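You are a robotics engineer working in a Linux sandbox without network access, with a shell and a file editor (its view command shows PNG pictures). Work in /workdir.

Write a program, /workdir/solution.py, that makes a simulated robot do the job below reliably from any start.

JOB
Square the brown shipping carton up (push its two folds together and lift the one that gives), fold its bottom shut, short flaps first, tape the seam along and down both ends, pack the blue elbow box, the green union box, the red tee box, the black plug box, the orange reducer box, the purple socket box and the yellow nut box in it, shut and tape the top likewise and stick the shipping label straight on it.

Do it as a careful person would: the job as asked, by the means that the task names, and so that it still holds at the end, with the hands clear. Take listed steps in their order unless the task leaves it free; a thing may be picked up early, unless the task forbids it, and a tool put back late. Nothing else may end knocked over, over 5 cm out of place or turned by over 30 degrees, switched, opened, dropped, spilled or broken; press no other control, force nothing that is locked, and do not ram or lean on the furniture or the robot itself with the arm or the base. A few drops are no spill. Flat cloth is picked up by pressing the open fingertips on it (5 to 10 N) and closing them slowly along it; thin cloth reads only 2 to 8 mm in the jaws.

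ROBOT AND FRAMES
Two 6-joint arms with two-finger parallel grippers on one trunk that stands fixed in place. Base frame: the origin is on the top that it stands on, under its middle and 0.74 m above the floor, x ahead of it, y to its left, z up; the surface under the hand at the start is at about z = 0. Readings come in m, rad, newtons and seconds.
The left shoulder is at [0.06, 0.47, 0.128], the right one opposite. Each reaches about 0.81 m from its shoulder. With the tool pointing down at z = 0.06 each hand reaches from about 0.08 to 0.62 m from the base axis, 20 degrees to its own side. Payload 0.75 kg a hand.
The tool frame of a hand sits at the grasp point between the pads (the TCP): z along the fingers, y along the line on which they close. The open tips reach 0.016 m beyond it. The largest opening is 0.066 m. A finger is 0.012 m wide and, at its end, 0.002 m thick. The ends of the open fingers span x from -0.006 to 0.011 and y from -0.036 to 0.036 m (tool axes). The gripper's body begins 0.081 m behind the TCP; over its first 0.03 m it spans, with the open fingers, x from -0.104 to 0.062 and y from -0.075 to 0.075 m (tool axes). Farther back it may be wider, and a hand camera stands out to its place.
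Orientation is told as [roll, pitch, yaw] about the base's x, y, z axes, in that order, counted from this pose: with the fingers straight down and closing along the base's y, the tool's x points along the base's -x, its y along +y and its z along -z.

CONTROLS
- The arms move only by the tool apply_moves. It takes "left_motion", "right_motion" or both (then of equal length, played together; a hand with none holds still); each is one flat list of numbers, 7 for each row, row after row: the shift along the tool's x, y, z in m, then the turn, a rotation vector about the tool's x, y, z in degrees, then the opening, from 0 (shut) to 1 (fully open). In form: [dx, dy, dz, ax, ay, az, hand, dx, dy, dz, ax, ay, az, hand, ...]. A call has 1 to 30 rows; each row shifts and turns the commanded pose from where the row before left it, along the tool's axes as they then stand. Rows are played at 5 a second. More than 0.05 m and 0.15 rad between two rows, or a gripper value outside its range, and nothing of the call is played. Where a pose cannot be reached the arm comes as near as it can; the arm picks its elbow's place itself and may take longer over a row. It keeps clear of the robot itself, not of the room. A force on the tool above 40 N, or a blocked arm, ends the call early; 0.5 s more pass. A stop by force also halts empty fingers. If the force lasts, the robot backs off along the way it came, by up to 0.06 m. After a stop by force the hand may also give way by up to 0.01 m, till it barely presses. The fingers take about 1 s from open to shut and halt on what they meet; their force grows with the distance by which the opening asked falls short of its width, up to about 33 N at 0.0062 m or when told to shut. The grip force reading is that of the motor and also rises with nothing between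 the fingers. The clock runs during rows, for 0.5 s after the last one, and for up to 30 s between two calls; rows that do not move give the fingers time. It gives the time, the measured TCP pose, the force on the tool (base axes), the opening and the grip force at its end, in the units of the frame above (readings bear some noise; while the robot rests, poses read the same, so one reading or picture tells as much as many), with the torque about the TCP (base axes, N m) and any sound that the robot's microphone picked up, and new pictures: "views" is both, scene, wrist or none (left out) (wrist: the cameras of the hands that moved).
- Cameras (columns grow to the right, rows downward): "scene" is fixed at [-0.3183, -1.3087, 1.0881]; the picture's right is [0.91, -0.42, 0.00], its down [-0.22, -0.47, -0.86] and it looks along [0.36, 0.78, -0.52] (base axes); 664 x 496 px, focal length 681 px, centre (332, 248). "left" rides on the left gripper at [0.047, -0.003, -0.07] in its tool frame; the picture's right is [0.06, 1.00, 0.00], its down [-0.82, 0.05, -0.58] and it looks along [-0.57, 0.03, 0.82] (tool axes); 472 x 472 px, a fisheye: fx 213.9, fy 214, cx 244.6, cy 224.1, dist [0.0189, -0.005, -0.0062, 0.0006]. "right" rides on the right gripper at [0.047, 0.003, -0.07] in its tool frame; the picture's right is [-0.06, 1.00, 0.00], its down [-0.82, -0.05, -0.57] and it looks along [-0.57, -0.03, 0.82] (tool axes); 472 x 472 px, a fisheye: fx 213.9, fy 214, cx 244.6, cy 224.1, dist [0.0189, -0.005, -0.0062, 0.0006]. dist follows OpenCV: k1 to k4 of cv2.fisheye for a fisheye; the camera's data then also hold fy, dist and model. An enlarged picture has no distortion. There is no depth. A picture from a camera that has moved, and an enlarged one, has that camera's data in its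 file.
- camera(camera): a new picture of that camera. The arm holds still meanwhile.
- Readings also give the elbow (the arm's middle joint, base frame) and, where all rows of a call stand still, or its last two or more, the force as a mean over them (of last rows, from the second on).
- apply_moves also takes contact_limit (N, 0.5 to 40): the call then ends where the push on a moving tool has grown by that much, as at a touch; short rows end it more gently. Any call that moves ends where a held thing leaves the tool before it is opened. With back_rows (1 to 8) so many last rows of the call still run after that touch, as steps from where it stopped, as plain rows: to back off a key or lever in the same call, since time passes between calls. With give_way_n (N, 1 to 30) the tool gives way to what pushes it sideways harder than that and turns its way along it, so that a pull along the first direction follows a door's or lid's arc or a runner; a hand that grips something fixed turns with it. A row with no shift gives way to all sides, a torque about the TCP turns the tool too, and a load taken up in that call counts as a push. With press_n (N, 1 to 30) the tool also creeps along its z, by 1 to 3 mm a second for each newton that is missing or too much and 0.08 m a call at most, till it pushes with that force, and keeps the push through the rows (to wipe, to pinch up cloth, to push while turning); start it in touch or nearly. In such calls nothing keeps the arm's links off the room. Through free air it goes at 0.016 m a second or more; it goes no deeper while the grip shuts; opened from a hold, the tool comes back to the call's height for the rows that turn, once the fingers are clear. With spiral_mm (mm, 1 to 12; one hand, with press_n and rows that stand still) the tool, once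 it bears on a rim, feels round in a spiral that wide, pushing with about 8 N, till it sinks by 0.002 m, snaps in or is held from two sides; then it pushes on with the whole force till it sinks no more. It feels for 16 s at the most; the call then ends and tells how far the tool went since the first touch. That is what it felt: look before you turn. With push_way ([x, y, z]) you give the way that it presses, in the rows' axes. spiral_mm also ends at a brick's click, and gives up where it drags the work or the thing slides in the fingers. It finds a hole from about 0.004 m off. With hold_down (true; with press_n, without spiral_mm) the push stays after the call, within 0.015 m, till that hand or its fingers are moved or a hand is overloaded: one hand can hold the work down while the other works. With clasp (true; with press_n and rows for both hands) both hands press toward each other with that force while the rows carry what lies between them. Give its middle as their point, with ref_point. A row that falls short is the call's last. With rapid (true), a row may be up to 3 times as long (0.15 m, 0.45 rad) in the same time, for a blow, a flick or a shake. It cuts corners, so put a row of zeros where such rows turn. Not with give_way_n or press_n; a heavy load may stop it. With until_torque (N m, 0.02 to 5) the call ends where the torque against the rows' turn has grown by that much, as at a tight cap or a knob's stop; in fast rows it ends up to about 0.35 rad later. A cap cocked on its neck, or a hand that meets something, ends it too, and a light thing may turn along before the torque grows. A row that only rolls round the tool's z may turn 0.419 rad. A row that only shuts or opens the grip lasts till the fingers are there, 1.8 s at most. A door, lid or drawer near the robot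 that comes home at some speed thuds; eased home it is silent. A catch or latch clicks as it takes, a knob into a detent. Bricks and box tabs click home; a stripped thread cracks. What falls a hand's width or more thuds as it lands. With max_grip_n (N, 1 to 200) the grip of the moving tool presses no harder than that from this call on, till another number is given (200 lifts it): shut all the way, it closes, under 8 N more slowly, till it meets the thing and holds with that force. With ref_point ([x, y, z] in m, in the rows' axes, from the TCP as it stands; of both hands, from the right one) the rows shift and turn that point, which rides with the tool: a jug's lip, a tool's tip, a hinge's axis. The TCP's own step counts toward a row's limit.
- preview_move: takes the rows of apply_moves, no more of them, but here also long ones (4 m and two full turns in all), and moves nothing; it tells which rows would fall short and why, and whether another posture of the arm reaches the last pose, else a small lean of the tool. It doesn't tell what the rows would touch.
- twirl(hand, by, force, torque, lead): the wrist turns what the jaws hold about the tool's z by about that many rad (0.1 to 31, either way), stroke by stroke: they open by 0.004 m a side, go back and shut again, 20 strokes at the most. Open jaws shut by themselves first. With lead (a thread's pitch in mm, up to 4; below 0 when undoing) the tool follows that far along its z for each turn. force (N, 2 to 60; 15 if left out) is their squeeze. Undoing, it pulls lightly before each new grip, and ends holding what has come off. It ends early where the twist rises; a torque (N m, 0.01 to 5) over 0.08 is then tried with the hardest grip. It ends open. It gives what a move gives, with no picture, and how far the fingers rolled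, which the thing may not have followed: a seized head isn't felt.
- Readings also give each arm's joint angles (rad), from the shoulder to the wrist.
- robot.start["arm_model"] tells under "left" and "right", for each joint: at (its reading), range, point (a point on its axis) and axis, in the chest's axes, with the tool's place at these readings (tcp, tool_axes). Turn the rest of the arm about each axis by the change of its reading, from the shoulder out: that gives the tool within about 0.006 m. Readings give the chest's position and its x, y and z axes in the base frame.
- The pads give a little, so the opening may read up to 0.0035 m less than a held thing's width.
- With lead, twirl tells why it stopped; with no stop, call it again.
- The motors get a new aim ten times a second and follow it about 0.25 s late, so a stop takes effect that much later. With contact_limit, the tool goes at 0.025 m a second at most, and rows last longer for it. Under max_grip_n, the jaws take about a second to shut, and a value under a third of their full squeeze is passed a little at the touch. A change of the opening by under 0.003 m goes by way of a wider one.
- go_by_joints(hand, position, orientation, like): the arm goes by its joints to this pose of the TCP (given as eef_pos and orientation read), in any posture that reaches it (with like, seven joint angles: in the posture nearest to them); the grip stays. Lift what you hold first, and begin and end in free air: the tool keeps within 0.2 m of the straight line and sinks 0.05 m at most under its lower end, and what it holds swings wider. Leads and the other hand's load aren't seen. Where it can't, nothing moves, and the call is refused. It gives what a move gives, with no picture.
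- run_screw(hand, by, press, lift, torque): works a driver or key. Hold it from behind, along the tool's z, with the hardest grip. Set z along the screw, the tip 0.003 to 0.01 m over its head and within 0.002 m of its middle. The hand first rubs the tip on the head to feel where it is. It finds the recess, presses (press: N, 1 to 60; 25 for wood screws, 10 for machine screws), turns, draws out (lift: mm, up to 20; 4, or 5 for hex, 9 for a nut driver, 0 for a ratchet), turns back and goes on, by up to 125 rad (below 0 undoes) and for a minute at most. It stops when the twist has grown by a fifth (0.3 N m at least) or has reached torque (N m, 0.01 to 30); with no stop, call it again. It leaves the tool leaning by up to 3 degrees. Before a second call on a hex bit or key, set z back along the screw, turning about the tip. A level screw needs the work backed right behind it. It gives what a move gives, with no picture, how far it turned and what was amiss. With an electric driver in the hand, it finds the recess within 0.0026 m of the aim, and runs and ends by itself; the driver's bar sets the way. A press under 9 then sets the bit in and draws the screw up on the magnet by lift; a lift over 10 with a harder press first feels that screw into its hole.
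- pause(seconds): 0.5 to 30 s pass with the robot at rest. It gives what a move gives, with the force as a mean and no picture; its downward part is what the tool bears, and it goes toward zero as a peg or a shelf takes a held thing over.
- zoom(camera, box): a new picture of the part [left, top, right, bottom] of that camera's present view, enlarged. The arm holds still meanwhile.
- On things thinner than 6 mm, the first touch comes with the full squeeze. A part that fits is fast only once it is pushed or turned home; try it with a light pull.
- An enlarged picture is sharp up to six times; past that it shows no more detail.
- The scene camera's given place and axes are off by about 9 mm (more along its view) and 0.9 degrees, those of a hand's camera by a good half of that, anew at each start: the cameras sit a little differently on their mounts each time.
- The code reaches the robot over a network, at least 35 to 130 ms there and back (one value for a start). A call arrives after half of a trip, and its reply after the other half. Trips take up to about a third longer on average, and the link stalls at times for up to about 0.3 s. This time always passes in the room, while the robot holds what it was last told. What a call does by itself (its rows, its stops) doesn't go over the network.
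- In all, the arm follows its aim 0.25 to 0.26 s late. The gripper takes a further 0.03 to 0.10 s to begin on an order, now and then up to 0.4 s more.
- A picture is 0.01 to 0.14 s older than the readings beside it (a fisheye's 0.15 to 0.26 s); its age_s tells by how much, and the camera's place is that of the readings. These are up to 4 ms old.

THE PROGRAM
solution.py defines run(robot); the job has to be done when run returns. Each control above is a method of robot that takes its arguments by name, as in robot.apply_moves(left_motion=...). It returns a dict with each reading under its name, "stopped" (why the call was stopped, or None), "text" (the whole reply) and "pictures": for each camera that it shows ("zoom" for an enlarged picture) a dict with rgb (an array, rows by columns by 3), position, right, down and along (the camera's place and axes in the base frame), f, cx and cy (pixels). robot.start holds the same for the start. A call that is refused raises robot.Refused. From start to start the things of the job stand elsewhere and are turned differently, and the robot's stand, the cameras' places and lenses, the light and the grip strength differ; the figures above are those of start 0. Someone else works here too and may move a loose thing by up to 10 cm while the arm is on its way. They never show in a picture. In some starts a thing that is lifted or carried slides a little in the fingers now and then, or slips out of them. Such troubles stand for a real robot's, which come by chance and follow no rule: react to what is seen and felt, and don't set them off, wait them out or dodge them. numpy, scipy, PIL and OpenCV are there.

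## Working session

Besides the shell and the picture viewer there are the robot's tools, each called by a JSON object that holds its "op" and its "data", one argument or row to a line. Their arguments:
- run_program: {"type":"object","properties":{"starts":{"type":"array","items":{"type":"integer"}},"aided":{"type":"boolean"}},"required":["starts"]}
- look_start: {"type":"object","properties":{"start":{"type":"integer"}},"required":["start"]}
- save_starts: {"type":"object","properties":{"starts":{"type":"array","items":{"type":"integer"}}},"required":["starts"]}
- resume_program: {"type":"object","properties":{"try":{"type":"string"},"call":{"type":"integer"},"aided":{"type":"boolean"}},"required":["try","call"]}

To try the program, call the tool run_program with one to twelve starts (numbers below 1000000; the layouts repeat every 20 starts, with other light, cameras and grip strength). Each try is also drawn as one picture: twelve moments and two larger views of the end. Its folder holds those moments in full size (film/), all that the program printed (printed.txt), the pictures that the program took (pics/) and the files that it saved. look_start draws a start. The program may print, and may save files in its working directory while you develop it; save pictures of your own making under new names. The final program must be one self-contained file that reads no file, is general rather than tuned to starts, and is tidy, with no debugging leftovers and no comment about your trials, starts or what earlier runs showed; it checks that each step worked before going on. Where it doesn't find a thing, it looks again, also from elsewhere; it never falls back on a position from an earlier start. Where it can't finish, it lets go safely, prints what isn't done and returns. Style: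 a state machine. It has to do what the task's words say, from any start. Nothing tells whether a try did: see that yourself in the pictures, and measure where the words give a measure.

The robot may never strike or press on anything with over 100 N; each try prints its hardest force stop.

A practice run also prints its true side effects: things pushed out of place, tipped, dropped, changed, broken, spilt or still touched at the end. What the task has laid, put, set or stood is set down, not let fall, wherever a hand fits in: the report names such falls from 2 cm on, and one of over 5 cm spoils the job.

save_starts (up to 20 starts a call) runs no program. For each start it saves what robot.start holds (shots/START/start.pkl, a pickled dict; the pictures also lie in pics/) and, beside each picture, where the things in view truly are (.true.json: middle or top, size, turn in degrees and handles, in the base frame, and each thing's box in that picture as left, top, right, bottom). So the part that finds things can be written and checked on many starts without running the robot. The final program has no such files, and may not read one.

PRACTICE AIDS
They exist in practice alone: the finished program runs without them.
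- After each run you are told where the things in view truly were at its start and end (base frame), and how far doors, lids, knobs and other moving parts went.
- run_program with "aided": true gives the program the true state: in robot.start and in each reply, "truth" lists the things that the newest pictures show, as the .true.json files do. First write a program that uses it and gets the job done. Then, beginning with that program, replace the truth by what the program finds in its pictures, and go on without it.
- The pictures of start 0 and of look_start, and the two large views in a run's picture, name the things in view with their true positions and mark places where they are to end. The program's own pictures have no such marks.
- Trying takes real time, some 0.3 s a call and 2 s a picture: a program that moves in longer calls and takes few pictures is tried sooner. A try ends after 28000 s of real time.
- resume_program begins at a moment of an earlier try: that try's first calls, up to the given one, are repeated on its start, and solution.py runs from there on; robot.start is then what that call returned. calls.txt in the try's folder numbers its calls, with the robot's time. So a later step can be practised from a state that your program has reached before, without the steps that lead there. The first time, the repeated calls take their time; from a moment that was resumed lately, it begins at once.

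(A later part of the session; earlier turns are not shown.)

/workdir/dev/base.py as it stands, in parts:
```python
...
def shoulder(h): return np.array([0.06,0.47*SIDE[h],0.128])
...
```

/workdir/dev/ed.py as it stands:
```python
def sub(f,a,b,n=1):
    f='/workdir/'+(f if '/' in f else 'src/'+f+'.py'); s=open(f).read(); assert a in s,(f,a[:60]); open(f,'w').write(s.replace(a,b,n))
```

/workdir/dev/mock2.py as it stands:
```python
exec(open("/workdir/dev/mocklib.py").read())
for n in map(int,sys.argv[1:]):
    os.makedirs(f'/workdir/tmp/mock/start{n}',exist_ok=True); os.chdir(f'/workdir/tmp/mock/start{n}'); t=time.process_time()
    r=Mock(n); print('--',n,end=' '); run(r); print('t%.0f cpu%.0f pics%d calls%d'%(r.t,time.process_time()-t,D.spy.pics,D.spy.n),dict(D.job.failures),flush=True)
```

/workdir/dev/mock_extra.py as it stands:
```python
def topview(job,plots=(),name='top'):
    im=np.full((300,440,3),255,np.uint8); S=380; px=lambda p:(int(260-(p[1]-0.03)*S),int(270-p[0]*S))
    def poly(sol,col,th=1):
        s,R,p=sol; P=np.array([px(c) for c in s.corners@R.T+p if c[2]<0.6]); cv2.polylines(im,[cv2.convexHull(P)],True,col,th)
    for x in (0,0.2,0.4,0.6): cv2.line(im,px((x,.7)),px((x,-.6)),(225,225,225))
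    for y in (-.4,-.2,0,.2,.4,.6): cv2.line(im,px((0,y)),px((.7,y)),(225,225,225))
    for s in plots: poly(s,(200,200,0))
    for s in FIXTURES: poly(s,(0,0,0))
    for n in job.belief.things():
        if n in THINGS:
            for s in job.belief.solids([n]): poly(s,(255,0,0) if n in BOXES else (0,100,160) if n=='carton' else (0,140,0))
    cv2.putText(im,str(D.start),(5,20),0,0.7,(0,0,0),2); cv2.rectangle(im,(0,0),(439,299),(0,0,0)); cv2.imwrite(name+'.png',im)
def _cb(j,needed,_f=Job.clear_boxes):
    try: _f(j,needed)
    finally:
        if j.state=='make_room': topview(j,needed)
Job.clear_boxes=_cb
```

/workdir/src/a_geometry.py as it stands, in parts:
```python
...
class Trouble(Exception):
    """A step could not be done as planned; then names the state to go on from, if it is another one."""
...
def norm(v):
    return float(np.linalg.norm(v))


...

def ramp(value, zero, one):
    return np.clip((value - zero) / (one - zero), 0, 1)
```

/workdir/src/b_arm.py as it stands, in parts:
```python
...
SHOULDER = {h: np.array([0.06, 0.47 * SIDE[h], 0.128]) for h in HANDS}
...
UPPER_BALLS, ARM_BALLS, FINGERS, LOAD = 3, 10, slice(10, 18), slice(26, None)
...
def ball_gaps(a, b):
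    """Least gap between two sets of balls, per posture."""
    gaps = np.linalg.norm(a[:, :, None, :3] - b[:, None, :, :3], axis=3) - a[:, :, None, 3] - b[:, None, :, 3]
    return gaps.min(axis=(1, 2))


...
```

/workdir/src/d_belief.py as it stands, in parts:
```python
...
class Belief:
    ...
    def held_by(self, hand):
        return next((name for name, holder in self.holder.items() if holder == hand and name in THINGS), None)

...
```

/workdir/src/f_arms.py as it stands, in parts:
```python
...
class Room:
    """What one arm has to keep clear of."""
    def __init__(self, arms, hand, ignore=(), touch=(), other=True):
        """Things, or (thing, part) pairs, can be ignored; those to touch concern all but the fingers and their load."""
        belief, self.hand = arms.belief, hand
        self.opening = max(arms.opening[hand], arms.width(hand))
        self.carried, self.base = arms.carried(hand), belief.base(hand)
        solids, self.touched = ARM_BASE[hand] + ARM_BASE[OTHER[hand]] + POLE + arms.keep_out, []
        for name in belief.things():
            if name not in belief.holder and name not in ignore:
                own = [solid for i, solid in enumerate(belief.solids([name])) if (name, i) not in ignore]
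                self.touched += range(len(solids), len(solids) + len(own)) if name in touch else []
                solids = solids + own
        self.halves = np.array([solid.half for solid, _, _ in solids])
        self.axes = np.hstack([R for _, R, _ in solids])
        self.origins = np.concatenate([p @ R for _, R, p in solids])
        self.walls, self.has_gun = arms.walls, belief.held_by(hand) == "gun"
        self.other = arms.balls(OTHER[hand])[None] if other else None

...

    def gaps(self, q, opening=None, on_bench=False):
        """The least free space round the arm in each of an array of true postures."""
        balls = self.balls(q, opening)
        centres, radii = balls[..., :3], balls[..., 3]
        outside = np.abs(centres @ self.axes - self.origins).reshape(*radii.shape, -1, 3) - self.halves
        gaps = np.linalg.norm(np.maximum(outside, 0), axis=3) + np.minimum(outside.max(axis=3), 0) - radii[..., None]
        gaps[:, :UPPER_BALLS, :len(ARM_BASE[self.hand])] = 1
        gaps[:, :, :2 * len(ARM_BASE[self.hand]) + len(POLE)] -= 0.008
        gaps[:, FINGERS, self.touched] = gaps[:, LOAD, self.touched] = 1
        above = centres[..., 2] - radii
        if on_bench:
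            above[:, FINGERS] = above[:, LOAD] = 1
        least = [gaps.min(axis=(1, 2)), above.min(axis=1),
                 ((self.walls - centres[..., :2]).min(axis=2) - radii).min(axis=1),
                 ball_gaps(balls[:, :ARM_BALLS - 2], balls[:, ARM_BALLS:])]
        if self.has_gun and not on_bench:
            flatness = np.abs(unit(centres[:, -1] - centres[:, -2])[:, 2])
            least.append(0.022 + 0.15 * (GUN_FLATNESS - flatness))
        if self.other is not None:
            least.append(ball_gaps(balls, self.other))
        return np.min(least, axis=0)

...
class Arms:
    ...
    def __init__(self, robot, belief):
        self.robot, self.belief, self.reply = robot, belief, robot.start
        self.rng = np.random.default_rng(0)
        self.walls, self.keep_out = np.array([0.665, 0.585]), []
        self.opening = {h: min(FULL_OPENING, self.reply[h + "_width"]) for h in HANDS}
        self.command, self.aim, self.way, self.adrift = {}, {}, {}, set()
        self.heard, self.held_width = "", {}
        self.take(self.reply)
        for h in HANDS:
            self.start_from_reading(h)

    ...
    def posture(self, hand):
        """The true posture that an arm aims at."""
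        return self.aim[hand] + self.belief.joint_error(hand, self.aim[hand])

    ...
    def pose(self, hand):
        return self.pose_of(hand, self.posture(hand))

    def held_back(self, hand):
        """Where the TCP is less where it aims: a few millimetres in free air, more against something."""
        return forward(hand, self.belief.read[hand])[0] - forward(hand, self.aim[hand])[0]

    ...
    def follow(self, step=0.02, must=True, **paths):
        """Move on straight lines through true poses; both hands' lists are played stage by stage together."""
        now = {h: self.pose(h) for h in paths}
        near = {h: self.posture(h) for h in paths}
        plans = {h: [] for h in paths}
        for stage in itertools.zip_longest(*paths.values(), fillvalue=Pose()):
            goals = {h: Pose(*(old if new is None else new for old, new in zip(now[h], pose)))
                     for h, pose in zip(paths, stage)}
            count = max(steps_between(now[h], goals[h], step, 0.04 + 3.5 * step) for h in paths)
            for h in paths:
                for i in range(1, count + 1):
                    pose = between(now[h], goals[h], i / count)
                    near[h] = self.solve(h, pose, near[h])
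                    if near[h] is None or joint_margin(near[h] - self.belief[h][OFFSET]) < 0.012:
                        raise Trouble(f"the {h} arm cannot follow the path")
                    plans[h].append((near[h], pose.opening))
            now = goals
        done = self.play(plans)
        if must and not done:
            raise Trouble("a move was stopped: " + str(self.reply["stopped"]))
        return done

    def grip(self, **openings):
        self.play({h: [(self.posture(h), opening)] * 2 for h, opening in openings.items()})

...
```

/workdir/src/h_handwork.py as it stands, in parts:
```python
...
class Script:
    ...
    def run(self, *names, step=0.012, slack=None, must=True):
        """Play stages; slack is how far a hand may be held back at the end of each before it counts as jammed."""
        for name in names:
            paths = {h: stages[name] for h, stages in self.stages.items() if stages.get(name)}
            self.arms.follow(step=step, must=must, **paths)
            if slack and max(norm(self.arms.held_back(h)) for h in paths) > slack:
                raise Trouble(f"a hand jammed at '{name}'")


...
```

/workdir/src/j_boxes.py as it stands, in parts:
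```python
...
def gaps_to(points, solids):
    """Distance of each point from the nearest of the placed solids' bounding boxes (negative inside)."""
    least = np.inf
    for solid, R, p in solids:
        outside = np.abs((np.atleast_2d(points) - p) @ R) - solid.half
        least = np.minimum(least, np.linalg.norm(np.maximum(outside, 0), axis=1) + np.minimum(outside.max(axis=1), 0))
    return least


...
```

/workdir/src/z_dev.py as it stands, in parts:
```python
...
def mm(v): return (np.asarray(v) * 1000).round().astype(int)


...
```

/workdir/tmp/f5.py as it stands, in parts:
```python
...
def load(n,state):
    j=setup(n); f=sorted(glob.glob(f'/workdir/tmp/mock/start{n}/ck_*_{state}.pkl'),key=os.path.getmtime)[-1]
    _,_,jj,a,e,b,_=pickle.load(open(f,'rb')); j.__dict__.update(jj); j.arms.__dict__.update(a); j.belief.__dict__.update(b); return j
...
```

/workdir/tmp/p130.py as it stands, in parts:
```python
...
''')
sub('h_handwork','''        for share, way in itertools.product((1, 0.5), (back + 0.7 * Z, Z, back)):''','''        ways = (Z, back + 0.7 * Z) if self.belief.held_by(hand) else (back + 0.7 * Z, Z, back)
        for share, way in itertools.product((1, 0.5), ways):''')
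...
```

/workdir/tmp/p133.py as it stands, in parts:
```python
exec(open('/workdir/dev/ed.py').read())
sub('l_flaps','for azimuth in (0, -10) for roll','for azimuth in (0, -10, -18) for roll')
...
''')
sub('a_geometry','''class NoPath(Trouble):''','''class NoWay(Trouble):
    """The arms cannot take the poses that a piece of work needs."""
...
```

```bash
cd /workdir && cat > tmp/t7.py <<'E'
exec(open('/workdir/dev/mocklib.py').read())
Q,B,data=pickle.load(open('/workdir/tmp/guard.pkl','rb')); S=SHOULDER['left']
B=B[:,UPPER_BALLS:]
for r,top in ((0.108,0.13),(0.112,0.13),(0.108,0.15),(0.112,0.15),(0.105,0.17),(0.11,0.17),(0.11,0.19),(0.105,0.19)):
    d=np.stack([np.linalg.norm(B[...,:2]-S[:2],axis=-1)-r,B[...,2]-top],-1)
    g=np.linalg.norm(np.maximum(d,0),axis=-1)+np.minimum(d.max(-1),0)-B[...,3]
    low=np.array([p[2]<0.06 for q,p,R in data])
    print(r,top,np.percentile(mm(g.min(1)),[0,2,10,25,50,75,90,98,100]),np.percentile(mm(g.min(1)[low]),[0,2,10,25,50,75,90,98,100]))
E
python3 tmp/t7.py; cat dev/mocklib.py; cat dev/ed.py
```

```text
0.108 0.13 [-42.   -33.   -27.   -20.   -14.    -5.     0.     6.76   7.  ] [-29.   -27.   -22.4  -14.    -7.    -2.     2.     6.88   7.  ]
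0.112 0.13 [-46.   -33.   -27.   -23.   -16.    -9.    -4.     2.76   3.  ] [-33.   -27.   -25.4  -18.   -11.    -6.    -2.     2.88   3.  ]
0.108 0.15 [-52.   -41.76 -35.   -25.   -15.    -7.     0.     6.76   7.  ] [-41.   -41.   -24.8  -15.5   -8.    -2.     1.4    6.88   7.  ]
0.112 0.15 [-53.   -45.76 -36.   -29.   -19.   -10.    -4.     2.76   3.  ] [-45.   -41.   -28.8  -19.5  -12.    -6.    -2.6    2.88   3.  ]
0.105 0.17 [-61.   -49.76 -37.6  -28.   -13.    -4.     3.     9.76  10.  ] [-61.   -48.56 -24.6  -13.    -5.     1.     4.4    9.88  10.  ]
0.11 0.17 [-61.   -54.   -40.8  -32.   -18.    -9.    -2.     4.76   5.  ] [-61.   -53.56 -29.6  -18.   -10.    -4.    -0.6    4.88   5.  ]
0.11 0.19 [-70.   -61.   -48.8  -34.   -19.    -9.    -2.2    4.76   5.  ] [-70.   -53.56 -32.8  -18.   -11.    -4.    -1.     4.88   5.  ]
0.105 0.19 [-65.   -57.   -44.   -29.   -14.    -4.     2.8    9.76  10.  ] [-65.   -48.68 -27.8  -13.    -7.     1.     4.     9.88  10.  ]
"""kinematic mock: python3 dev/mock2.py start..."""
import sys,os,glob,json,pickle
os.environ['OPENBLAS_NUM_THREADS']='1'
for _f in sorted(glob.glob('/workdir/src/[a-z]_*.py')): exec(compile(open(_f).read(),_f,'exec'))
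class Refused(Exception): pass
class Mock:
    mock=1; Refused=Refused
    def __init__(s,n):
        s.number=n; s.start=pickle.load(open(f'/workdir/shots/{n}/start.pkl','rb')); s.q={h:read_joints(s.start,h) for h in HANDS}; s.cmd={h:read_pose(s.start,h) for h in HANDS}; s.o={h:0.066 for h in HANDS}; s.t=0
    def reply(s):
        r={'stopped':None,'text':'heard: rip snap' if D.job.state=='tape' else '','time_s':s.t}
        for h in HANDS:
            q=D.job.arms.aim[h]; p,R=forward(h,q); st=as_state(p,R@FINGERS_DOWN); w=s.o[h]; fn=[f.name for f in traceback.extract_stack()]
            if w<0.001:
                held=D.job.belief.held_by(h)
                w=0.04 if held in BOXES or 'pick_box' in fn and h=='left' else 0 if held=='label' else 0.022 if held=='gun' or 'pick_gun' in fn and h=='right' else 0.003 if 'stand_up' in fn else 0
            r.update({h+'_eef_pos':p,h+'_orientation':st[[4,5,3]],h+'_width':w,h+'_contact_force':[0,-25,0],h+'_joint angles':np.insert(q*([-1,1,1,-1,1,-1] if h=='left' else 1),2,0)})
        return r
    def apply_moves(s,**k):
        for h in HANDS:
            if h+'_motion' in k:
                m=np.reshape(k[h+'_motion'],(-1,7)); assert len(m)<=30 and np.linalg.norm(m[:,:3],axis=1).max()<=0.05 and np.linalg.norm(m[:,3:6],axis=1).max()*DEG<=0.15; s.o[h]=m[-1,6]*0.066; n=len(m)
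        s.t+=n*0.2+0.6; return s.reply()
    def pause(s,seconds): s.t+=seconds; return s.reply()
    def go_by_joints(s,**k): return s.reply()
class Yes(Match):
    def confirms(s,*a,**k): return True
    def tally(s,*a,**k): return 100,100
def mstudy(s,views,**k): D.spy.pics+=len(views); s.unsure.clear(); return Yes()
def msurvey(j):
    n=D.start; T={}; rng=np.random.default_rng(n+D.cfg.get('seed',0)); b=j.belief
    for f in glob.glob(f'/workdir/shots/{n}/pics/*.true.json'): T.update({t['name']:t for t in json.load(open(f))['things']})
    for h in HANDS: b[h][:]=rng.normal(size=30)*ARM_SPREAD*0.8
    L=T['shipping label']; y=L['yaw']; b.set('feeder',[*(np.array(L['centre'])+0.026*heading(y+90))[:2],0.0365,y*DEG,0,0],JUST_FOUND)
    g=T.get('red tape gun',dict(centre=[0.4,-0.45,0.029],yaw=rng.uniform(-13,22))); b.set('gun',[*g['centre'],g['yaw']*DEG,0,0],JUST_FOUND)
    c=T[PRE]; m=np.array(c['centre'])+0.075*heading(c['yaw']); b.set('carton',lying_carton(m,c['yaw']*DEG,2*DEG),np.full(15,0.001))
    far=placed(rim(0.37,0.254,0),place_of(b['carton']))[:,0].max(); b.set('leaflet',[max(0.47,far+0.015,*[t['centre'][0]+0.05 for n_,t in T.items() if n_.endswith('box') and t['centre'][1]<0.25]),0.03,0,0,0,30*DEG],JUST_FOUND)
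    for k,name in enumerate(BOXES):
        t=next((t for n_,t in T.items() if n_.startswith(name) and n_.endswith('box')),None)
        if t: b.set(name,[*t['centre'],t['yaw']*DEG,0,0],JUST_FOUND)
    for name in BOXES:
        if name not in b:
            b.set(name,[0.1,0.25,0.018,1,0,0],JUST_FOUND); b[name][[0,1,3]]=j.free_spots(name,[plot(BENCH_MIDDLE,0,0.1,0.1)])[0]*[1,1,DEG]
    j.arms.walls[1]=[.63,.585,.635,.585,.585,.635,.635,.635,.605,.635,.635,.585,.635,.635,.635,.585,.685,.628,.635,.585][n]-0.002
    j.rest(*HANDS)
snap=lambda *a,**k:None
Eyes.look=Eyes.close_up=lambda s,*a,**k:None; Eyes.study=mstudy; Job.survey=msurvey; Job.label_on_feeder=lambda *a:False; Handwork.bear_down=lambda *a,**k:None
exec(open('/workdir/dev/mock_extra.py').read())

def setup(n,place=(0.33,0,-62),upright=False,upper=(0,0,0,0)):
    os.makedirs('/workdir/tmp/mock/x',exist_ok=True); os.chdir('/workdir/tmp/mock/x'); D.start=n; D.spy=Spy(Mock(n)); D.job=j=Job(D.spy); msurvey(j); b=j.belief
    for h in HANDS: b[h][:]=0
    b.absent.update(BOXES); j.goal_place=np.array(place,float)
    b.set('carton',np.r_[place[:2],ON_BOTTOM if upright else ON_FLAPS,place[2]*DEG,0,0,88*DEG,np.array(upper)*DEG,np.full(4,90*DEG*upright)],np.full(15,1e-3)); return j
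def why(j,h,stages,ignore=(),touch=('carton',)):
    a=j.arms; names=[(n,k) for n,ps in stages.items() for k in range(len(ps))]; poses=[p for ps in stages.values() for p in ps]; room=Room(a,h,ignore,touch,other=False); out=[]
    for q in a.postures_for(h,poses[0]):
        path=[q]
        for p in poses[1:]:
            path.append(a.solve(h,p,path[-1]))
            if path[-1] is None: break
        if path[-1] is None: out.append('lost@%s%d'%names[len(path)-1]); continue
        P=np.array(path); m=np.minimum(P-JOINT_LOW,JOINT_HIGH-P); m[:,2]=np.minimum(m[:,2],P[:,2]-0.3); m=np.column_stack([m,np.abs(P[:,4])-0.06]); i,k=np.unravel_index(m.argmin(),m.shape)
        g=room.gaps(P,np.array([p.opening or 0 for p in poses]),True); out.append('m%.2f j%d@%s%d g%d@%s%d'%(m.min(),k,*names[i],g.min()*1000,*names[g.argmin()]))
    return ' | '.join(out) or 'out of reach'
def loadck(run,name):
    n=int(run.split('start')[1]); f=sorted(glob.glob(f'/workdir/runs/{run}/ck_*{name}*.pkl'))[0]
    os.makedirs('/workdir/tmp/mock/x',exist_ok=True); os.chdir('/workdir/tmp/mock/x'); D.start=n; D.spy=Spy(Mock(n%20)); D.job=job=Job(D.spy)
    _,_,j,a,e,b,whole=pickle.load(open(f,'rb')); job.__dict__.update(j); job.arms.__dict__.update(a); job.eyes.__dict__.update(e); job.belief.__dict__.update(b); job.eyes.stowed=job.packed
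    return job
def show(j):
    for n in j.belief.things():
        if n in THINGS: print(n,mm(j.belief.pose(n)[0]),(j.belief[n][3:6]/DEG).round(),end='; ')
    print('walls',j.arms.walls)
Taping.tape_cover=lambda s,v:[1,1,1]
def sub(f,a,b,n=1):
    f='/workdir/'+(f if '/' in f else 'src/'+f+'.py'); s=open(f).read(); assert a in s,(f,a[:60]); open(f,'w').write(s.replace(a,b,n))
```

```bash
cd /workdir && cat src/m_tape.py src/n_turning.py src/p_label.py
```

```text
# ---------------------------------------------------------------- taping

GUN_GRIP, GUN_OPENING, HANDLE = np.array([-0.053, -0.017, 0]), 0.046, 0.024
GUN_IN_HAND = turn(1, 25 * DEG) @ FINGERS_DOWN @ HALF_ROLL
GUN_HELD = as_state(-GUN_IN_HAND.T @ GUN_GRIP, GUN_IN_HAND.T)
GUN_UPRIGHT = np.column_stack([-Z, X, -Y])
GUN_CORNERS = np.vstack([solid.corners + place for solid, place in zip(MODELS["gun"].solids, MODELS["gun"].places)])
GUN_WAYS = [(abs(turned) / 60 + abs(swivel) / 400, turned, swivel, toward) for turned in (0, 4, -4, 8, -8, 13, -13, 18, -18)
            for swivel, toward in ((0, -90), (0, 90), (-60, -30), (-80, 0), (65, 20))]


def gun_rising(p, G, swivel, toward):
    """Poses of the gun from lying flat to hanging free. Lifted flat it would twist in the pads,
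    so it is swivelled to suit the wrist and tipped over while the bench still bears it."""
    swivelled = turn(2, swivel * DEG) @ G
    axis = cross(Z, heading(azimuth_of(swivelled[:, 0]) + toward))
    axes = [turn(2, share * swivel * DEG) @ G for share in (0, 0.33, 0.66, 1)]
    axes += [rot(axis * angle * DEG) @ swivelled for angle in (16, 32, 48, 64)]
    poses = [(p * FLAT + (0.002 - (GUN_CORNERS @ R.T)[:, 2].min()) * Z, R) for R in axes]
    return poses + [(poses[-1][0] + 0.06 * Z, axes[-1])]


class Taping(Folding):
    def gun_grip(self, hand, turned, swivel, toward):
        """Take the lying gun by its handle; the closing fingers may turn it a little."""
        p, G = self.belief.pose("gun")
        point, G = p + G @ GUN_GRIP, turn(2, turned * DEG) @ G
        R = G @ GUN_IN_HAND
        return {"hover": [Pose(point - 0.1 * R[:, 2], R, GUN_OPENING)],
                "down": [Pose(point - back * R[:, 2], R, GUN_OPENING) for back in (0.04, 0)],
                "lift": [Pose(p + G @ GUN_GRIP, G @ GUN_IN_HAND, 0.0)
                         for p, G in gun_rising(point - G @ GUN_GRIP, G, swivel, toward)]}

    def pick_gun(self):
        arms, belief = self.arms, self.belief
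        self.inspect("gun", ["right"])
        options = self.options(self.gun_grip, {"right": GUN_WAYS})["right"]
        with belief.supposing():
            belief["gun"][:], belief.holder["gun"] = GUN_HELD, "right"
            choices = arms.rate("right", options, Room(arms, "right", other=False), least=0.006)
        script = self.prepare("gun", self.gun_grip, {"right": [(-choice.score, *choice.option[2]) for choice in choices[:4]]})
        if "gun" not in self.dropped and (self.gun_home is None or norm(belief.pose("gun")[0] - self.gun_left_at) > 0.025):
            self.gun_home = belief.pose("gun")
        script.run("down", step=0.015, slack=0.009)
        arms.grip(right=0.0)
        if not HANDLE - 0.006 < arms.width("right") < HANDLE + 0.005:
            arms.grip(right=GUN_OPENING)
            belief.loosen("gun", JUST_FOUND)
            raise Trouble("the gun's handle was missed")
        arms.hold("gun", "right", np.zeros(6))
        belief.set("gun", GUN_HELD, [0.003, 0.0005, 0.002, 0.004, 0.01, 0.01])
        script.run("lift", step=0.012)

    def doubt_gun(self, angle):
        """The gun can pivot between the pads."""
        state = self.belief["gun"]
        self.belief.loosen("gun", [0.002, 0, 0.002])
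        self.belief.stretch("gun", np.r_[cross(Y, state[:3]), 0, 0, 1] * angle * DEG)

    def gun_return(self, hand, turned, swivel, toward):
        """The way back down. A gun that has pivoted is set on its nose, and the bench turns it straight."""
        p, G = self.gun_home[0], turn(2, turned * DEG) @ self.gun_home[1]
        if toward is None:
            nose = ROLLER - GUN_WIDTH / 2 * Z
            down = [Pose(p + G @ (nose + turn(1, droop * DEG) @ (GUN_GRIP - nose)) + 0.002 * Z, G @ GUN_IN_HAND, 0.0)
                    for droop in (75, 60, 45, 30, 15, 0)]
            hover = down[0]._replace(p=down[0].p + 0.05 * Z)
        else:
            hover, *down = [self.holding("gun", *pose) for pose in gun_rising(p, G, swivel, toward)[::-1]]
        opened = down[-1]._replace(opening=GUN_OPENING)
        return {"hover": [hover], "down": down[:1] * (8 - len(down)) + down, "open": [opened] * 2,
                "leave": [opened._replace(p=opened.p - 0.1 * opened.R[:, 2])]}

    def put_gun_back(self):
        belief = self.belief
        self.doubt_gun(6)
        ways = GUN_WAYS + [(1 + abs(turned) / 60, turned, 0, None) for turned in (0, 8, -8, 18, -18)]
        script = self.prepare("gun", self.gun_return, {"right": ways})
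        script.run("down", step=0.012)
        belief.let_go("gun", JUST_FOUND)
        belief.set("gun", as_state(self.gun_home[0], turn(2, script.variants["right"][0] * DEG) @ self.gun_home[1]), JUST_FOUND)
        script.run("open", "leave", step=0.02)
        if not self.glance("gun", ["right"]).confirms("gun"):
            self.inspect("gun", ["right"])
        self.gun_left_at = belief.pose("gun")[0]
        self.dropped.discard("gun")

    def gun_stroke(self, twist):
        """The roller runs up the far end, along the seam and down the near end. It hops the edges, on which it would
        catch. Against the ends the gun gives in the fingers, so there the hand is twisted further to press it on."""
        site = self.site("left")

        def at(s, z, tilt=0, twist=0, w=0.0):
            G = site.R @ turn(1, -tilt * DEG) @ GUN_UPRIGHT
            pose = self.holding("gun", site.top(s, w, ROLLER_RADIUS + 0.001 + z) - G @ ROLLER, G)
            return pose._replace(R=rot(site.R[:, 1] * twist * DEG) @ pose.R)

        def on_seam(s, tilt=0):
            return at(s, -0.01, tilt, w=-0.006)

        return {"hover": [at(0.17, 0.06)], "hold": [], "lower": [at(0.15, 0, 4), at(0.141, -0.052, 8)],
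                "touch": [at(0.12, -0.052, 8)], "stick": [at(0.12, -0.052, 8, twist)],
                "climb": [at(0.12, -0.048, 8, twist + 3), at(0.12, -0.011, 8, twist + 3), at(0.114, 0.014, 3)],
                "edge": [at(0.096, 0.015), on_seam(0.093), on_seam(0.075)], "aside": [],
                "along": [on_seam(-0.08)], "anchor": [], "over": [on_seam(-0.105, 12), on_seam(-0.12, 18)],
                "tilt": [at(-0.132, -0.008, 26), at(-0.146, -0.008, 36)],
                "meet": [at(-0.14, -0.011, 52), at(-0.122, -0.014, 52)],
                "down": [at(-0.122, -0.014, 52, -twist - 4), at(-0.122, -0.046, 52, -twist - 4)],
                "off": [at(-0.134, -0.03, 52, -twist / 2)],
                "tear": [at(-0.15, 0.04, 25), at(-0.11, 0.08, 6)], "leave": [at(-0.06, 0.09)]}

    def steadying(self, flip, azimuth, aside, pitch):
        """The left hand first holds the flaps shut, and then the carton down."""
        site = self.site("left")
        first = np.clip(self.folds()[0].min(), 42, 90)

        def across(fold, lift=0.0):
            inward, up = swung(fold, 0.055, 0.003)
            return tip_pose(site.by_long(HALF, up + lift + 0.005, 0), site.axes(azimuth, 60, 180 * flip),
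                            min(FULL_OPENING, 2 * (HALF - inward) - 0.003))

        def beside(z, out=0.0):
            return tip_pose(site.top(0.02, 0.058 + out, z), site.axes(aside, pitch, 180 * flip), 0.0)

        return {"hover": [across(first, 0.05)],
                "hold": [across(first, 0.01), across(first), across((first + 90) / 2), across(90), across(90, -0.012)],
                "aside": [across(90, 0.02), across(90, 0.06), beside(0.06, 0.025)],
                "anchor": [beside(0.02), beside(-0.013)], "leave": [beside(0.06, 0.025)]}

    def stroking(self, hand, *variant):
        return self.gun_stroke(*variant) if hand == "right" else self.steadying(*variant)

    STROKES = {"right": [(0, 14)],
               "left": [(abs(azimuth) / 150 + abs(aside + 50) / 150 + (pitch - 45) / 150, flip, azimuth, aside, pitch)
                        for flip in (0, 1) for azimuth in (0, -12) for aside in (-50, -65, -35) for pitch in (45, 57)]}

    def tape(self):
        """One strip. The sound of the unwinding tape tells that it has taken."""
        arms = self.arms
        self.doubt_gun(8)
        script = self.prepare("carton", self.stroking, self.STROKES, UPPER_FLAPS)
        if "gun" in self.eyes.unsure:
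            raise Trouble("the gun does not sit in the fingers as it should")
        self.expect_flaps(90, 90, 89, doubt=1, shift=0.006)
        script.run("hold", step=0.01, slack=0.02)
        script.run("lower", step=0.02, slack=0.015)
        arms.heard = ""
        script.run("touch", step=0.008)
        for twist in range(6, 27, 4):
            script.stages["right"] = self.gun_stroke(twist)
            script.run("stick")
            if "rip" in arms.heard:
                break
        else:
            script.run("touch", "lower", "hover", step=0.016)
            raise Trouble("the tape did not take on the far end")
        script.run("climb", "edge", step=0.008)
        self.eyes.sealed = True
        script.run("aside", step=0.02)
        script.run("along", "anchor", "over", "tilt", step=0.008)
        for more in (0, 5, 10):
            script.stages["right"] = self.gun_stroke(twist + more)
            arms.heard = ""
            script.run("meet", "down", "off", step=0.008)
            if "rip" in arms.heard:
                break
        script.run("tear", "leave", step=0.016)

    def tape_cover(self, views):
        """The shares of the seam, and of a tail down either end, on which the pictures show tape."""
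        site, covers = self.site("left"), []
        lines = [(Z, [site.top(s, 0) for s in np.linspace(-0.1, 0.1, 21)])]
        lines += [(end * site.R[:, 0], [site.top(end * (END + CARD / 2), 0, -z) for z in np.linspace(0.012, 0.038, 7)])
                  for end in (1, -1)]
        for normal, line in lines:
            points = np.array(line)[:, None] + np.array([-0.04, -0.011, 0.011, 0.04])[:, None] * site.R[:, 1]
            taped = np.zeros(len(line), bool)
            for view in views:
                pixels = view.pixels(points)
                rgb = view.sample(pixels)
                seen = (view.shows(pixels) & (unit(view.p - points) @ normal > 0.25) & (robot_likeness(rgb) < 0.5)).all(axis=1)
                tint = np.log(rgb[..., 0] + 0.02) - np.log(rgb[..., 2] + 0.02)
                taped |= seen & (np.abs(tint[:, [1, 2]] - tint[:, [0, 3]]).min(axis=1) > 0.17)
            covers.append(taped.mean())
        return covers

    def tape_holds(self):
        """Look at the carton from both ends: does tape run all along the seam and down the ends?"""
        options = {}
        for h in HANDS:
            site = self.site(h)
            options[h] = [(abs(aside) / 120 + abs(pitch - 45) / 80 + abs(distance - 0.22) * 4,
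                           [vantage(site.top(-END, 0), azimuth_of(site.R[:, 0]) + aside, pitch, distance)])
                          for aside in (0, 20, -20, 40, -40) for pitch in (45, 35, 55) for distance in (0.22, 0.17)]
        self.go(self.arms.choose(options, other=False))
        views = [self.eyes.look(h) for h in HANDS] + [self.eyes.close_up(self.belief.pose("carton")[0], 0.24)]
        if not self.eyes.study(views).confirms("carton"):
            self.eyes.sealed = False
            raise Trouble("the carton is not as expected")
        return min(self.tape_cover(views)) > 0.84


# ---------------------------------------------------------------- moving the carton between both hands

CARTON_PARTS = [("carton", part) for part in range(12)]
WORK_PLACE, TURNING_PLACE = np.array([0.33, -0.025, -52]), np.array([0.31, -0.04, 0.23])
CLASP_BELOW, CLASP_PITCH, SQUEEZE = 0.011, 44, 0.01


class Turning(Taping):
    def clasping(self, hand, flip, slant, way):
        """The open fingertips press on both end walls and carry the carton to its place, rolling it over on the way."""
        state, goal = self.belief["carton"], self.goal_place
        first, azimuth = state[:3] - CLASP_BELOW * Z * (-1 if self.upright() else 1), state[3] / DEG
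        last = np.r_[goal[:2], ON_BOTTOM + CLASP_BELOW if way else first[2]]

        def at(middle, azimuth, pitch=CLASP_PITCH, roll=0.0, gap=-SQUEEZE):
            site = Site(np.r_[middle, azimuth * DEG], hand)
            R = rot(heading(azimuth) * slant * DEG) @ site.axes(0, pitch, roll * SIDE[hand] + 180 * flip)
            return tip_pose(site.point(-END - CARD / 2 - gap - 0.006 * np.sin(pitch * DEG), 0, 0), R, FULL_OPENING)

        def toward(low, azimuth, t, share, roll):
            return at(low + t * (TURNING_PLACE - low), azimuth + t * (-85 - azimuth), share * CLASP_PITCH, roll)

        swing, turned = ((0, 1), (0.3, 1), (0.6, 1), (1, 0.9), (1, 0.45)), 180 * way
        if way:
            carry = ([toward(first + 0.09 * Z, azimuth, t, share, 0) for t, share in swing]
                     + [at(TURNING_PLACE, -85, 0, way * roll) for roll in range(0, 181, 20)]
                     + [toward(last + 0.075 * Z, goal[2], t, share, turned) for t, share in swing[::-1]])
        else:
            carry = [at(first + t * (last - first) + 0.008 * Z, azimuth + t * wrap(goal[2] - azimuth, 360)) for t in (0, 0.5, 1)]
        return {"hover": [at(first + 0.05 * Z, azimuth, gap=0.035)], "meet": [at(first, azimuth, gap=0.02)],
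                "squeeze": [at(first, azimuth)], "carry": carry, "down": [at(last - 0.004 * Z, goal[2], roll=turned)],
                "leave": [at(last, goal[2], roll=turned, gap=0.018), at(last + 0.07 * Z, goal[2], roll=turned, gap=0.035)]}

    def carry_carton(self, ways):
        """Bring the carton to its place: rolled over by one of the ways (1, -1), or as it stands (0)."""
        belief = self.belief
        ignore = CARTON_PARTS + self.packed
        variants = self.easiest(self.clasping, [dict.fromkeys(HANDS, [
            (abs(slant) / 200, flip, slant, way) for flip in (0, 1) for slant in (0, 20, -20, 35, -35, 50, -50)]) for way in ways], ignore)
        script = self.prepare("carton", self.clasping, variants, ignore)
        script.run("meet", step=0.016, slack=0.012)
        script.run("squeeze", step=0.008)
        before = belief["carton"].copy()
        after = standing_carton(self.goal_place, True, skew=np.pi - before[SKEW])
        if ways == (0,):
            after[2], after[SKEW:] = before[2], before[SKEW:]
        belief.set("carton", after, np.r_[carton_noise(0.008, 4, 1.5, [1.5] * 4, 0.2, 0.001), np.full(4, 0.01)])
        self.eyes.doubts = [before]
        for name in set(self.packed) & set(belief.things()):
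            p, R = belief.pose(name)
            moved = turn(2, after[3] - before[3])
            belief.set(name, as_state(after[:3] + moved @ (p - before[:3]), moved @ R), JUST_FOUND)
        script.run("carry", step=0.016)
        script.run("down", "leave", step=0.012)
        self.inspect("carton")

    def upright(self):
        return bool(self.belief["carton"][2] < (ON_BOTTOM + ON_FLAPS) / 2)

    def ease(self, job, place, upright):
        """The planner's score for folding or taping with the carton at a place; -1 if it cannot be done there."""
        belief = self.belief
        with belief.supposing():
            if job == "fold":
                steps = [(self.creasing, self.CREASES, (0, 0), SHORT_FLAPS), (self.straddling, self.STRADDLES, (0, CREASED), UPPER_FLAPS)]
            else:
                steps = [(self.stroking, self.STROKES, (SPRUNG_BACK, TUCKED), UPPER_FLAPS)]
                belief["gun"][:], belief.holder["gun"] = GUN_HELD, "right"
            scores = []
            for maker, variants, folds, flaps in steps:
                belief["carton"][:] = standing_carton(place, upright, *folds)
                scores.append(self.score(maker, variants, [*flaps, *BOXES], ["carton"]))
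            return min(scores)

    def best_place(self, jobs, upright, boxes=BOXES, wanted=0.75):
        """Where the carton stands free and suits the first of the jobs, and the others too if possible."""
        obstacles = self.obstacles() + self.belief.solids([n for n in boxes if n not in self.packed])
        outline = np.vstack([rim(2 * END, 2 * HALF, z) for z in (0.01, 0.06)]
                            + [rim(2 * END, 2 * HALF + 2 * FLAP - 0.02, 0.11)] * upright)
        ranked = []
        for place in map(np.array, itertools.product(np.arange(0.29, 0.38, 0.02), np.arange(-0.06, 0.11, 0.02), range(-62, -33, 4))):
            gap = gaps_to(placed(outline, place), obstacles).min()
            if gap > 0.01:
                ranked.append((0.1 * norm((place - WORK_PLACE) / [0.04, 0.05, 10]) + 25 * max(0, 0.03 - gap), place))
        best = np.inf, None
        for cost, place in sorted(ranked, key=lambda r: r[0])[:100]:
            for weight, job in zip((3, 1), jobs):
                if cost < best[0]:
                    cost += weight * max(0, wanted - self.ease(job, place, upright))
            best = min(best, (cost, place), key=lambda r: r[0])
        if best[0] > 4:
            raise Trouble("there is no room to work on the carton")
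        return best[1]

    def suit_carton_to(self, *jobs):
        """Shift the carton if the first of the jobs is hard to do where it stands, or has proved so."""
        place, upright = place_of(self.belief["carton"]), self.upright()
        ease = self.ease(jobs[0], place, upright)
        if ease < 0.35 or self.cramped:
            self.goal_place = self.best_place(jobs[:1] if self.cramped else jobs, upright, wanted=0.95 if self.cramped else 0.75)
            if self.cramped or self.ease(jobs[0], self.goal_place, upright) > ease + 0.15:
                self.cramped = False
                self.carry_carton((0,))


# ---------------------------------------------------------------- the label

BITE, LABEL_ASIDE, DROOP = 0.016, 0.028, 38


class Labelling(Packing):
    def label_grip(self, hand, flip, slant, pitch):
        """Pinch the end of the label that stands out from the feeder, and peel it upward."""
        p, R = self.belief.pose("feeder")
        edge = p + R @ (LABEL_ON_FEEDER - LABEL_LENGTH / 2 * Y)
        tool_R = rolled(frame(heading(azimuth_of(R[:, 1]) + slant, pitch), Z), flip)

        def at(inward, up, opening):
            return tip_pose(edge + (BITE + inward) * R[:, 1] + up * Z, tool_R, opening)

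        return {"hover": [at(-0.05, 0.06, 0.033)], "in": [at(-0.035, 0, 0.033), at(0, 0, 0.033)],
                "peel": [at(x, z, 0.0) for x, z in ((-0.005, 0.015), (-0.02, 0.03), (-0.04, 0.05), (-0.04, 0.09), (0, 0.15))]}

    def label_on_feeder(self, views):
        p, R = self.belief.pose("feeder")
        points = p + (LABEL_ON_FEEDER + rim(0.066, 0.1, 0, 6)) @ R.T
        return max(likeness(view.sample(view.pixels(points)[None]), "paper").mean() for view in views) > 0.6

    def pick_label(self):
        arms, belief = self.arms, self.belief
        self.inspect("feeder", ["right"])
        variants = [(abs(slant) / 150 + abs(pitch - 25) / 60, flip, slant, pitch)
                    for flip in (0, 1) for slant in (0, -15, 15, -28, 28, -40) for pitch in (25, 33, 42)]
        script = self.prepare("feeder", self.label_grip, {"right": variants})
        script.run("in", step=0.012, slack=0.008)
        arms.grip(right=0.0)
        p, R = belief.pose("feeder")
        belief.set("label", as_state(p + R @ LABEL_ON_FEEDER, R), np.zeros(6))
        arms.hold("label", "right", IN_HAND)
        script.run("peel", step=0.008)
        if self.label_on_feeder([self.eyes.look("right")]):
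            belief.let_go("label", np.zeros(6))
            belief.absent.add("label")
            raise Trouble("the label stayed on the feeder")
        belief.set("bare feeder", belief["feeder"].copy(), JUST_FOUND)
        belief.absent.add("feeder")

    def sticking(self, hand, side, flip=0, azimuth=0):
        """The right hand lays the label's free end down first; the left one presses it on from end to end."""
        site, w = self.site("left"), side * LABEL_ASIDE
        if hand == "left":
            def press(s, z):
                return tip_pose(site.top(s, w, z), site.axes(azimuth, 60, 180 * flip), 0.02)

            return {"hover": [press(-0.085, 0.11)], "lay": [], "far": [press(-0.045, 0.025), press(-0.045, -0.006)],
                    "middle": [press(-0.045, 0.02), press(-0.005, 0.02), press(-0.005, -0.008)], "open": [], "draw": [],
                    "near": [press(-0.005, 0.025), press(0.04, 0.03), press(0.04, -0.006)],
                    "leave": [press(0.04, 0.03), press(-0.06, 0.12)]}
        flat = site.R @ turn(2, 90 * DEG)

        def at(s, z, opening=0.0):
            return self.holding("label", site.top(s + BITE - LABEL_LENGTH / 2, w, z), flat, opening)

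        return {"hover": [at(0.03, 0.11)], "lay": [at(0.022, 0.07), at(0.036, 0.045), at(0.045, 0.02), at(0.047, 0.009)],
                "open": [at(0.047, 0.013, 0.016)] * 3, "draw": [at(0.07, 0.013, 0.016), at(0.1, 0.013, 0.016), at(0.14, 0.07, 0.016)]}

    def stick_label(self):
        belief = self.belief
        variants = self.easiest(self.sticking, [
            {"right": [(0.1 * (side < 0), side)],
             "left": [(abs(azimuth + 20) / 80, side, flip, azimuth) for flip in (0, 1) for azimuth in (-20, -5, -35)]}
            for side in (1, -1)], touch=["carton"])
        script = self.prepare("carton", self.sticking, variants)
        side = script.variants["right"][0]
        script.run("lay", "far", "middle", step=0.01)
        site = self.site("left")
        belief.let_go("label", np.zeros(6))
        belief.set("label", as_state(site.top(0.006, side * LABEL_ASIDE, 0.001), site.R @ turn(2, 90 * DEG)), JUST_FOUND)
        script.run("open", "draw", step=0.008)
        script.run("near", "leave", step=0.012)
```

```bash
cd /workdir && cat > tmp/p140.py <<'E'
exec(open('/workdir/dev/ed.py').read())
sub('f_arms','''        self.walls, self.has_gun = arms.walls, belief.held_by(hand) == "gun"
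''','''        self.walls, self.guard, self.has_gun = arms.walls, arms.guard, belief.held_by(hand) == "gun"
''')
sub('f_arms','''    def gaps(self, q, opening=None, on_bench=False):''','''    def guard_gaps(self, balls):
        """The robot will not bring a hand into a cylinder round its own shoulder."""
        balls = balls[:, UPPER_BALLS:LOAD.start]
        away = balls[..., :3] - SHOULDER[self.hand]
        outside = np.stack([np.linalg.norm(away[..., :2], axis=2) - self.guard, away[..., 2]], axis=2)
        return (distance_outside(outside) - balls[..., 3]).min(axis=1)

    def gaps(self, q, opening=None, on_bench=False):''')
sub('f_arms','''        gaps = np.linalg.norm(np.maximum(outside, 0), axis=3) + np.minimum(outside.max(axis=3), 0) - radii[..., None]
''','''        gaps = distance_outside(outside) - radii[..., None]
''')
sub('f_arms','''                 ball_gaps(balls[:, :ARM_BALLS - 2], balls[:, ARM_BALLS:])]''','''                 ball_gaps(balls[:, :ARM_BALLS - 2], balls[:, ARM_BALLS:]), self.guard_gaps(balls)]''')
sub('f_arms','''        self.walls, self.keep_out = np.array([0.665, 0.585]), []''','''        self.walls, self.guard, self.keep_out = np.array([0.665, 0.585]), 0.115, []''')
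sub('a_geometry','''def ramp(value, zero, one):''','''def distance_outside(excess):
    """Signed distance from a box, given by how much a point exceeds its extent along each axis."""
    return np.linalg.norm(np.maximum(excess, 0), axis=-1) + np.minimum(excess.max(axis=-1), 0)


def ramp(value, zero, one):''')
sub('j_boxes','''        outside = np.abs((np.atleast_2d(points) - p) @ R) - solid.half
        least = np.minimum(least, np.linalg.norm(np.maximum(outside, 0), axis=1) + np.minimum(outside.max(axis=1), 0))
''','''        least = np.minimum(least, distance_outside(np.abs((np.atleast_2d(points) - p) @ R) - solid.half))
''')
sub('h_handwork','''            if slack and max(norm(self.arms.held_back(h)) for h in paths) > slack:
                raise Trouble(f"a hand jammed at '{name}'")
''','''            for h in paths:
                if slack and norm(self.arms.held_back(h)) > slack:
                    self.arms.learn_from_jam(h)
                    raise Trouble(f"the {h} hand jammed at '{name}'")
''')
sub('f_arms','''    def grip(self, **openings):''','''    def learn_from_jam(self, hand):
        """A hand that falls short next to its own shoulder has to stay farther from it."""
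        room = Room(self, hand)
        gap = room.guard_gaps(room.balls(self.posture(hand)))[0]
        if gap < 0.015:
            self.guard += max(gap, 0) + 0.004

    def grip(self, **openings):''')
sub('m_tape','''            self.gun_home = belief.pose("gun")
''','''            self.gun_home = belief.pose("gun")
            self.gun_left_at = self.gun_home[0]
''')
E
python3 tmp/p140.py; grep -n "take_gun" -A22 runs/080_start4/log.txt | cut -c1-260 | head -60; cat dev/mont.py; ls runs/080_start4/looks | tail -12
```

```text
173:#222 t485 ===== take_gun cpu 33 pics 84 real 565
174-#222 t485   go r 0.96  q[ 0.1 -1.   2.4 -0.   1.2  0. ]
175-#226 t490 look rs 0.1s car 127/140 UNSURE ['black']
176-#226 t490       carton [311 -56 126] [-42   0   0] sk88 up[52 88 53 88] | TRUE [310 -59 127] yaw-42.0 tilt90 a88 bB53 fB53 lB89 rB89
177-#226 t490   go r 0.76 [-18, -60, -30] q[-0.2  0.1  1.8  0.1  1.6 -2.9]
178-#230 t497 look rs 0.2s car 110/122 UNSURE ['black']
179-#230 t497       carton [311 -56 126] [-42   0   0] sk88 up[52 88 53 88] | TRUE [310 -59 127] yaw-42.0 tilt90 a88 bB53 fB53 lB89 rB89
180-#231 t500     apply_moves STOP stopped in row 8 (right hand): the force on the tool passed its limit at 58 N (the readings are from after the stop); the commanded pose is now the measured one stopped in row 8 (right hand): the force on the tool passed its 
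181:#231 t500 TROUBLE follow:1275 < run:1591 < script_run:3288 < pick_gun:2553 < do_take_gun:3008 :: a move was stopped: stopped in row 8 (right hand): the force on the tool passed its limit at 58 N (the readings are from after the stop); the commanded pose is
182-#231 t500 ===== recover cpu 34 pics 88 real 581
183-#232 t501    down  r[ 3 -2  4] w46 TRUE [310 -59 127] yaw-42.0 tilt90 a88 bB53 fB53 lB89 rB89
184:#232 t501 ===== take_gun cpu 34 pics 88 real 583
185-#232 t501   go l 0.97  q[-1.1  0.   1.3 -0.   1.3  0. ] r 0.95  q[ 1.1 -0.3  1.6 -0.   1.3  0. ]
186-#239 t509 look lrs 0.3s car 329/357 bla 7/14[11,43,0] UNSURE ['black']
187-#239 t509       carton [311 -56 126] [-42   0   0] sk88 up[52 88 53 88] | TRUE [310 -59 127] yaw-42.0 tilt90 a88 bB53 fB53 lB89 rB89
188-#239 t509   go r 0.97  q[ 0.  -1.   2.4 -0.   1.2  0. ]
189-#242 t512 look rs 0.1s car 134/141 UNSURE ['black']
190-#242 t512       carton [311 -56 126] [-42   0   0] sk88 up[52 88 53 88] | TRUE [310 -59 127] yaw-42.0 tilt90 a88 bB53 fB53 lB89
191-#242 t512   go r 0.70 [-18, -60, -30] q[-0.2  0.1  1.8  0.1  1.6 -2.9]
192-#246 t519 look rs 0.1s car 116/123 UNSURE ['black']
193-#246 t519       carton [311 -56 126] [-42   0   0] sk88 up[52 88 53 88] | TRUE [310 -59 127] yaw-42.0 tilt90 a88 bB53 fB53 lB89
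194:#246 t519 CRASH TypeError("unsupported operand type(s) for -: 'float' and 'NoneType'") sol:pick_gun:2551 < sol:do_take_gun:3008 < sol:step:3141 < sol:job_step:3300 < sol:run:3147 < sol:run:3338
195:#246 t519 END cpu 35 pics 95 real 606 {('survey', 'bottom', 0): 1, ('take_gun', 'bottom', 0): 1}
import sys
from PIL import Image, ImageDraw
def mont(files,out,cols,scale=1.0,crop=None,labels=None):
    ims=[Image.open(f).convert('RGB') if isinstance(f,str) else Image.fromarray(f) for f in files]
    if crop: ims=[i.crop(crop) for i in ims]
    ims=[i.resize((int(i.width*scale),int(i.height*scale)),Image.LANCZOS) for i in ims]
    w=max(i.width for i in ims);h=max(i.height for i in ims)
    rows=(len(ims)+cols-1)//cols
    M=Image.new('RGB',(w*cols,h*rows))
    for k,i in enumerate(ims):
        d=ImageDraw.Draw(i)
        t=labels[k] if labels else (files[k][-28:] if isinstance(files[k],str) else str(k))
        d.rectangle((0,0,6*len(t)+4,12),fill=(0,0,0)); d.text((2,0),t,fill=(255,255,0))
        M.paste(i,((k%cols)*w,(k//cols)*h))
    M.save(out)
if __name__=='__main__':
    mont(sys.argv[4:],sys.argv[1],int(sys.argv[2]),float(sys.argv[3]))
230_r.jpg
230_s.jpg
239.pkl
239_l.jpg
239_r.jpg
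239_s.jpg
242.pkl
242_r.jpg
242_s.jpg
246.pkl
246_r.jpg
246_s.jpg
```

```bash
cd /workdir && python3 dev/mont.py tmp/m1.png 3 0.9 runs/080_start4/looks/{226_r,230_r,230_s,022_l,024_l,094_l}.jpg; grep "^23[01] " runs/080_start4/ft.txt; sed -n 225,236p runs/080_start4/calls.txt | cut -c1-300; grep -i "gun" runs/080_start4/printed.txt | head -5 | cut -c1-400
```

```text
225 490.0 s camera
226 490.2 s zoom
227 491.9 s apply_moves
228 497.2 s apply_moves
229 497.2 s camera
230 497.4 s zoom
231 499.9 s apply_moves
232 501.3 s apply_moves
233 502.9 s apply_moves
234 503.8 s go_by_joints
235 504.6 s go_by_joints
236 508.6 s apply_moves
take_gun: a move was stopped: stopped in row 8 (right hand): the force on the tool passed its limit at 58 N (the readings are from after the stop); the commanded pose is now the measured onegrep: runs/080_start4/ft.txt: No such file or directory
```

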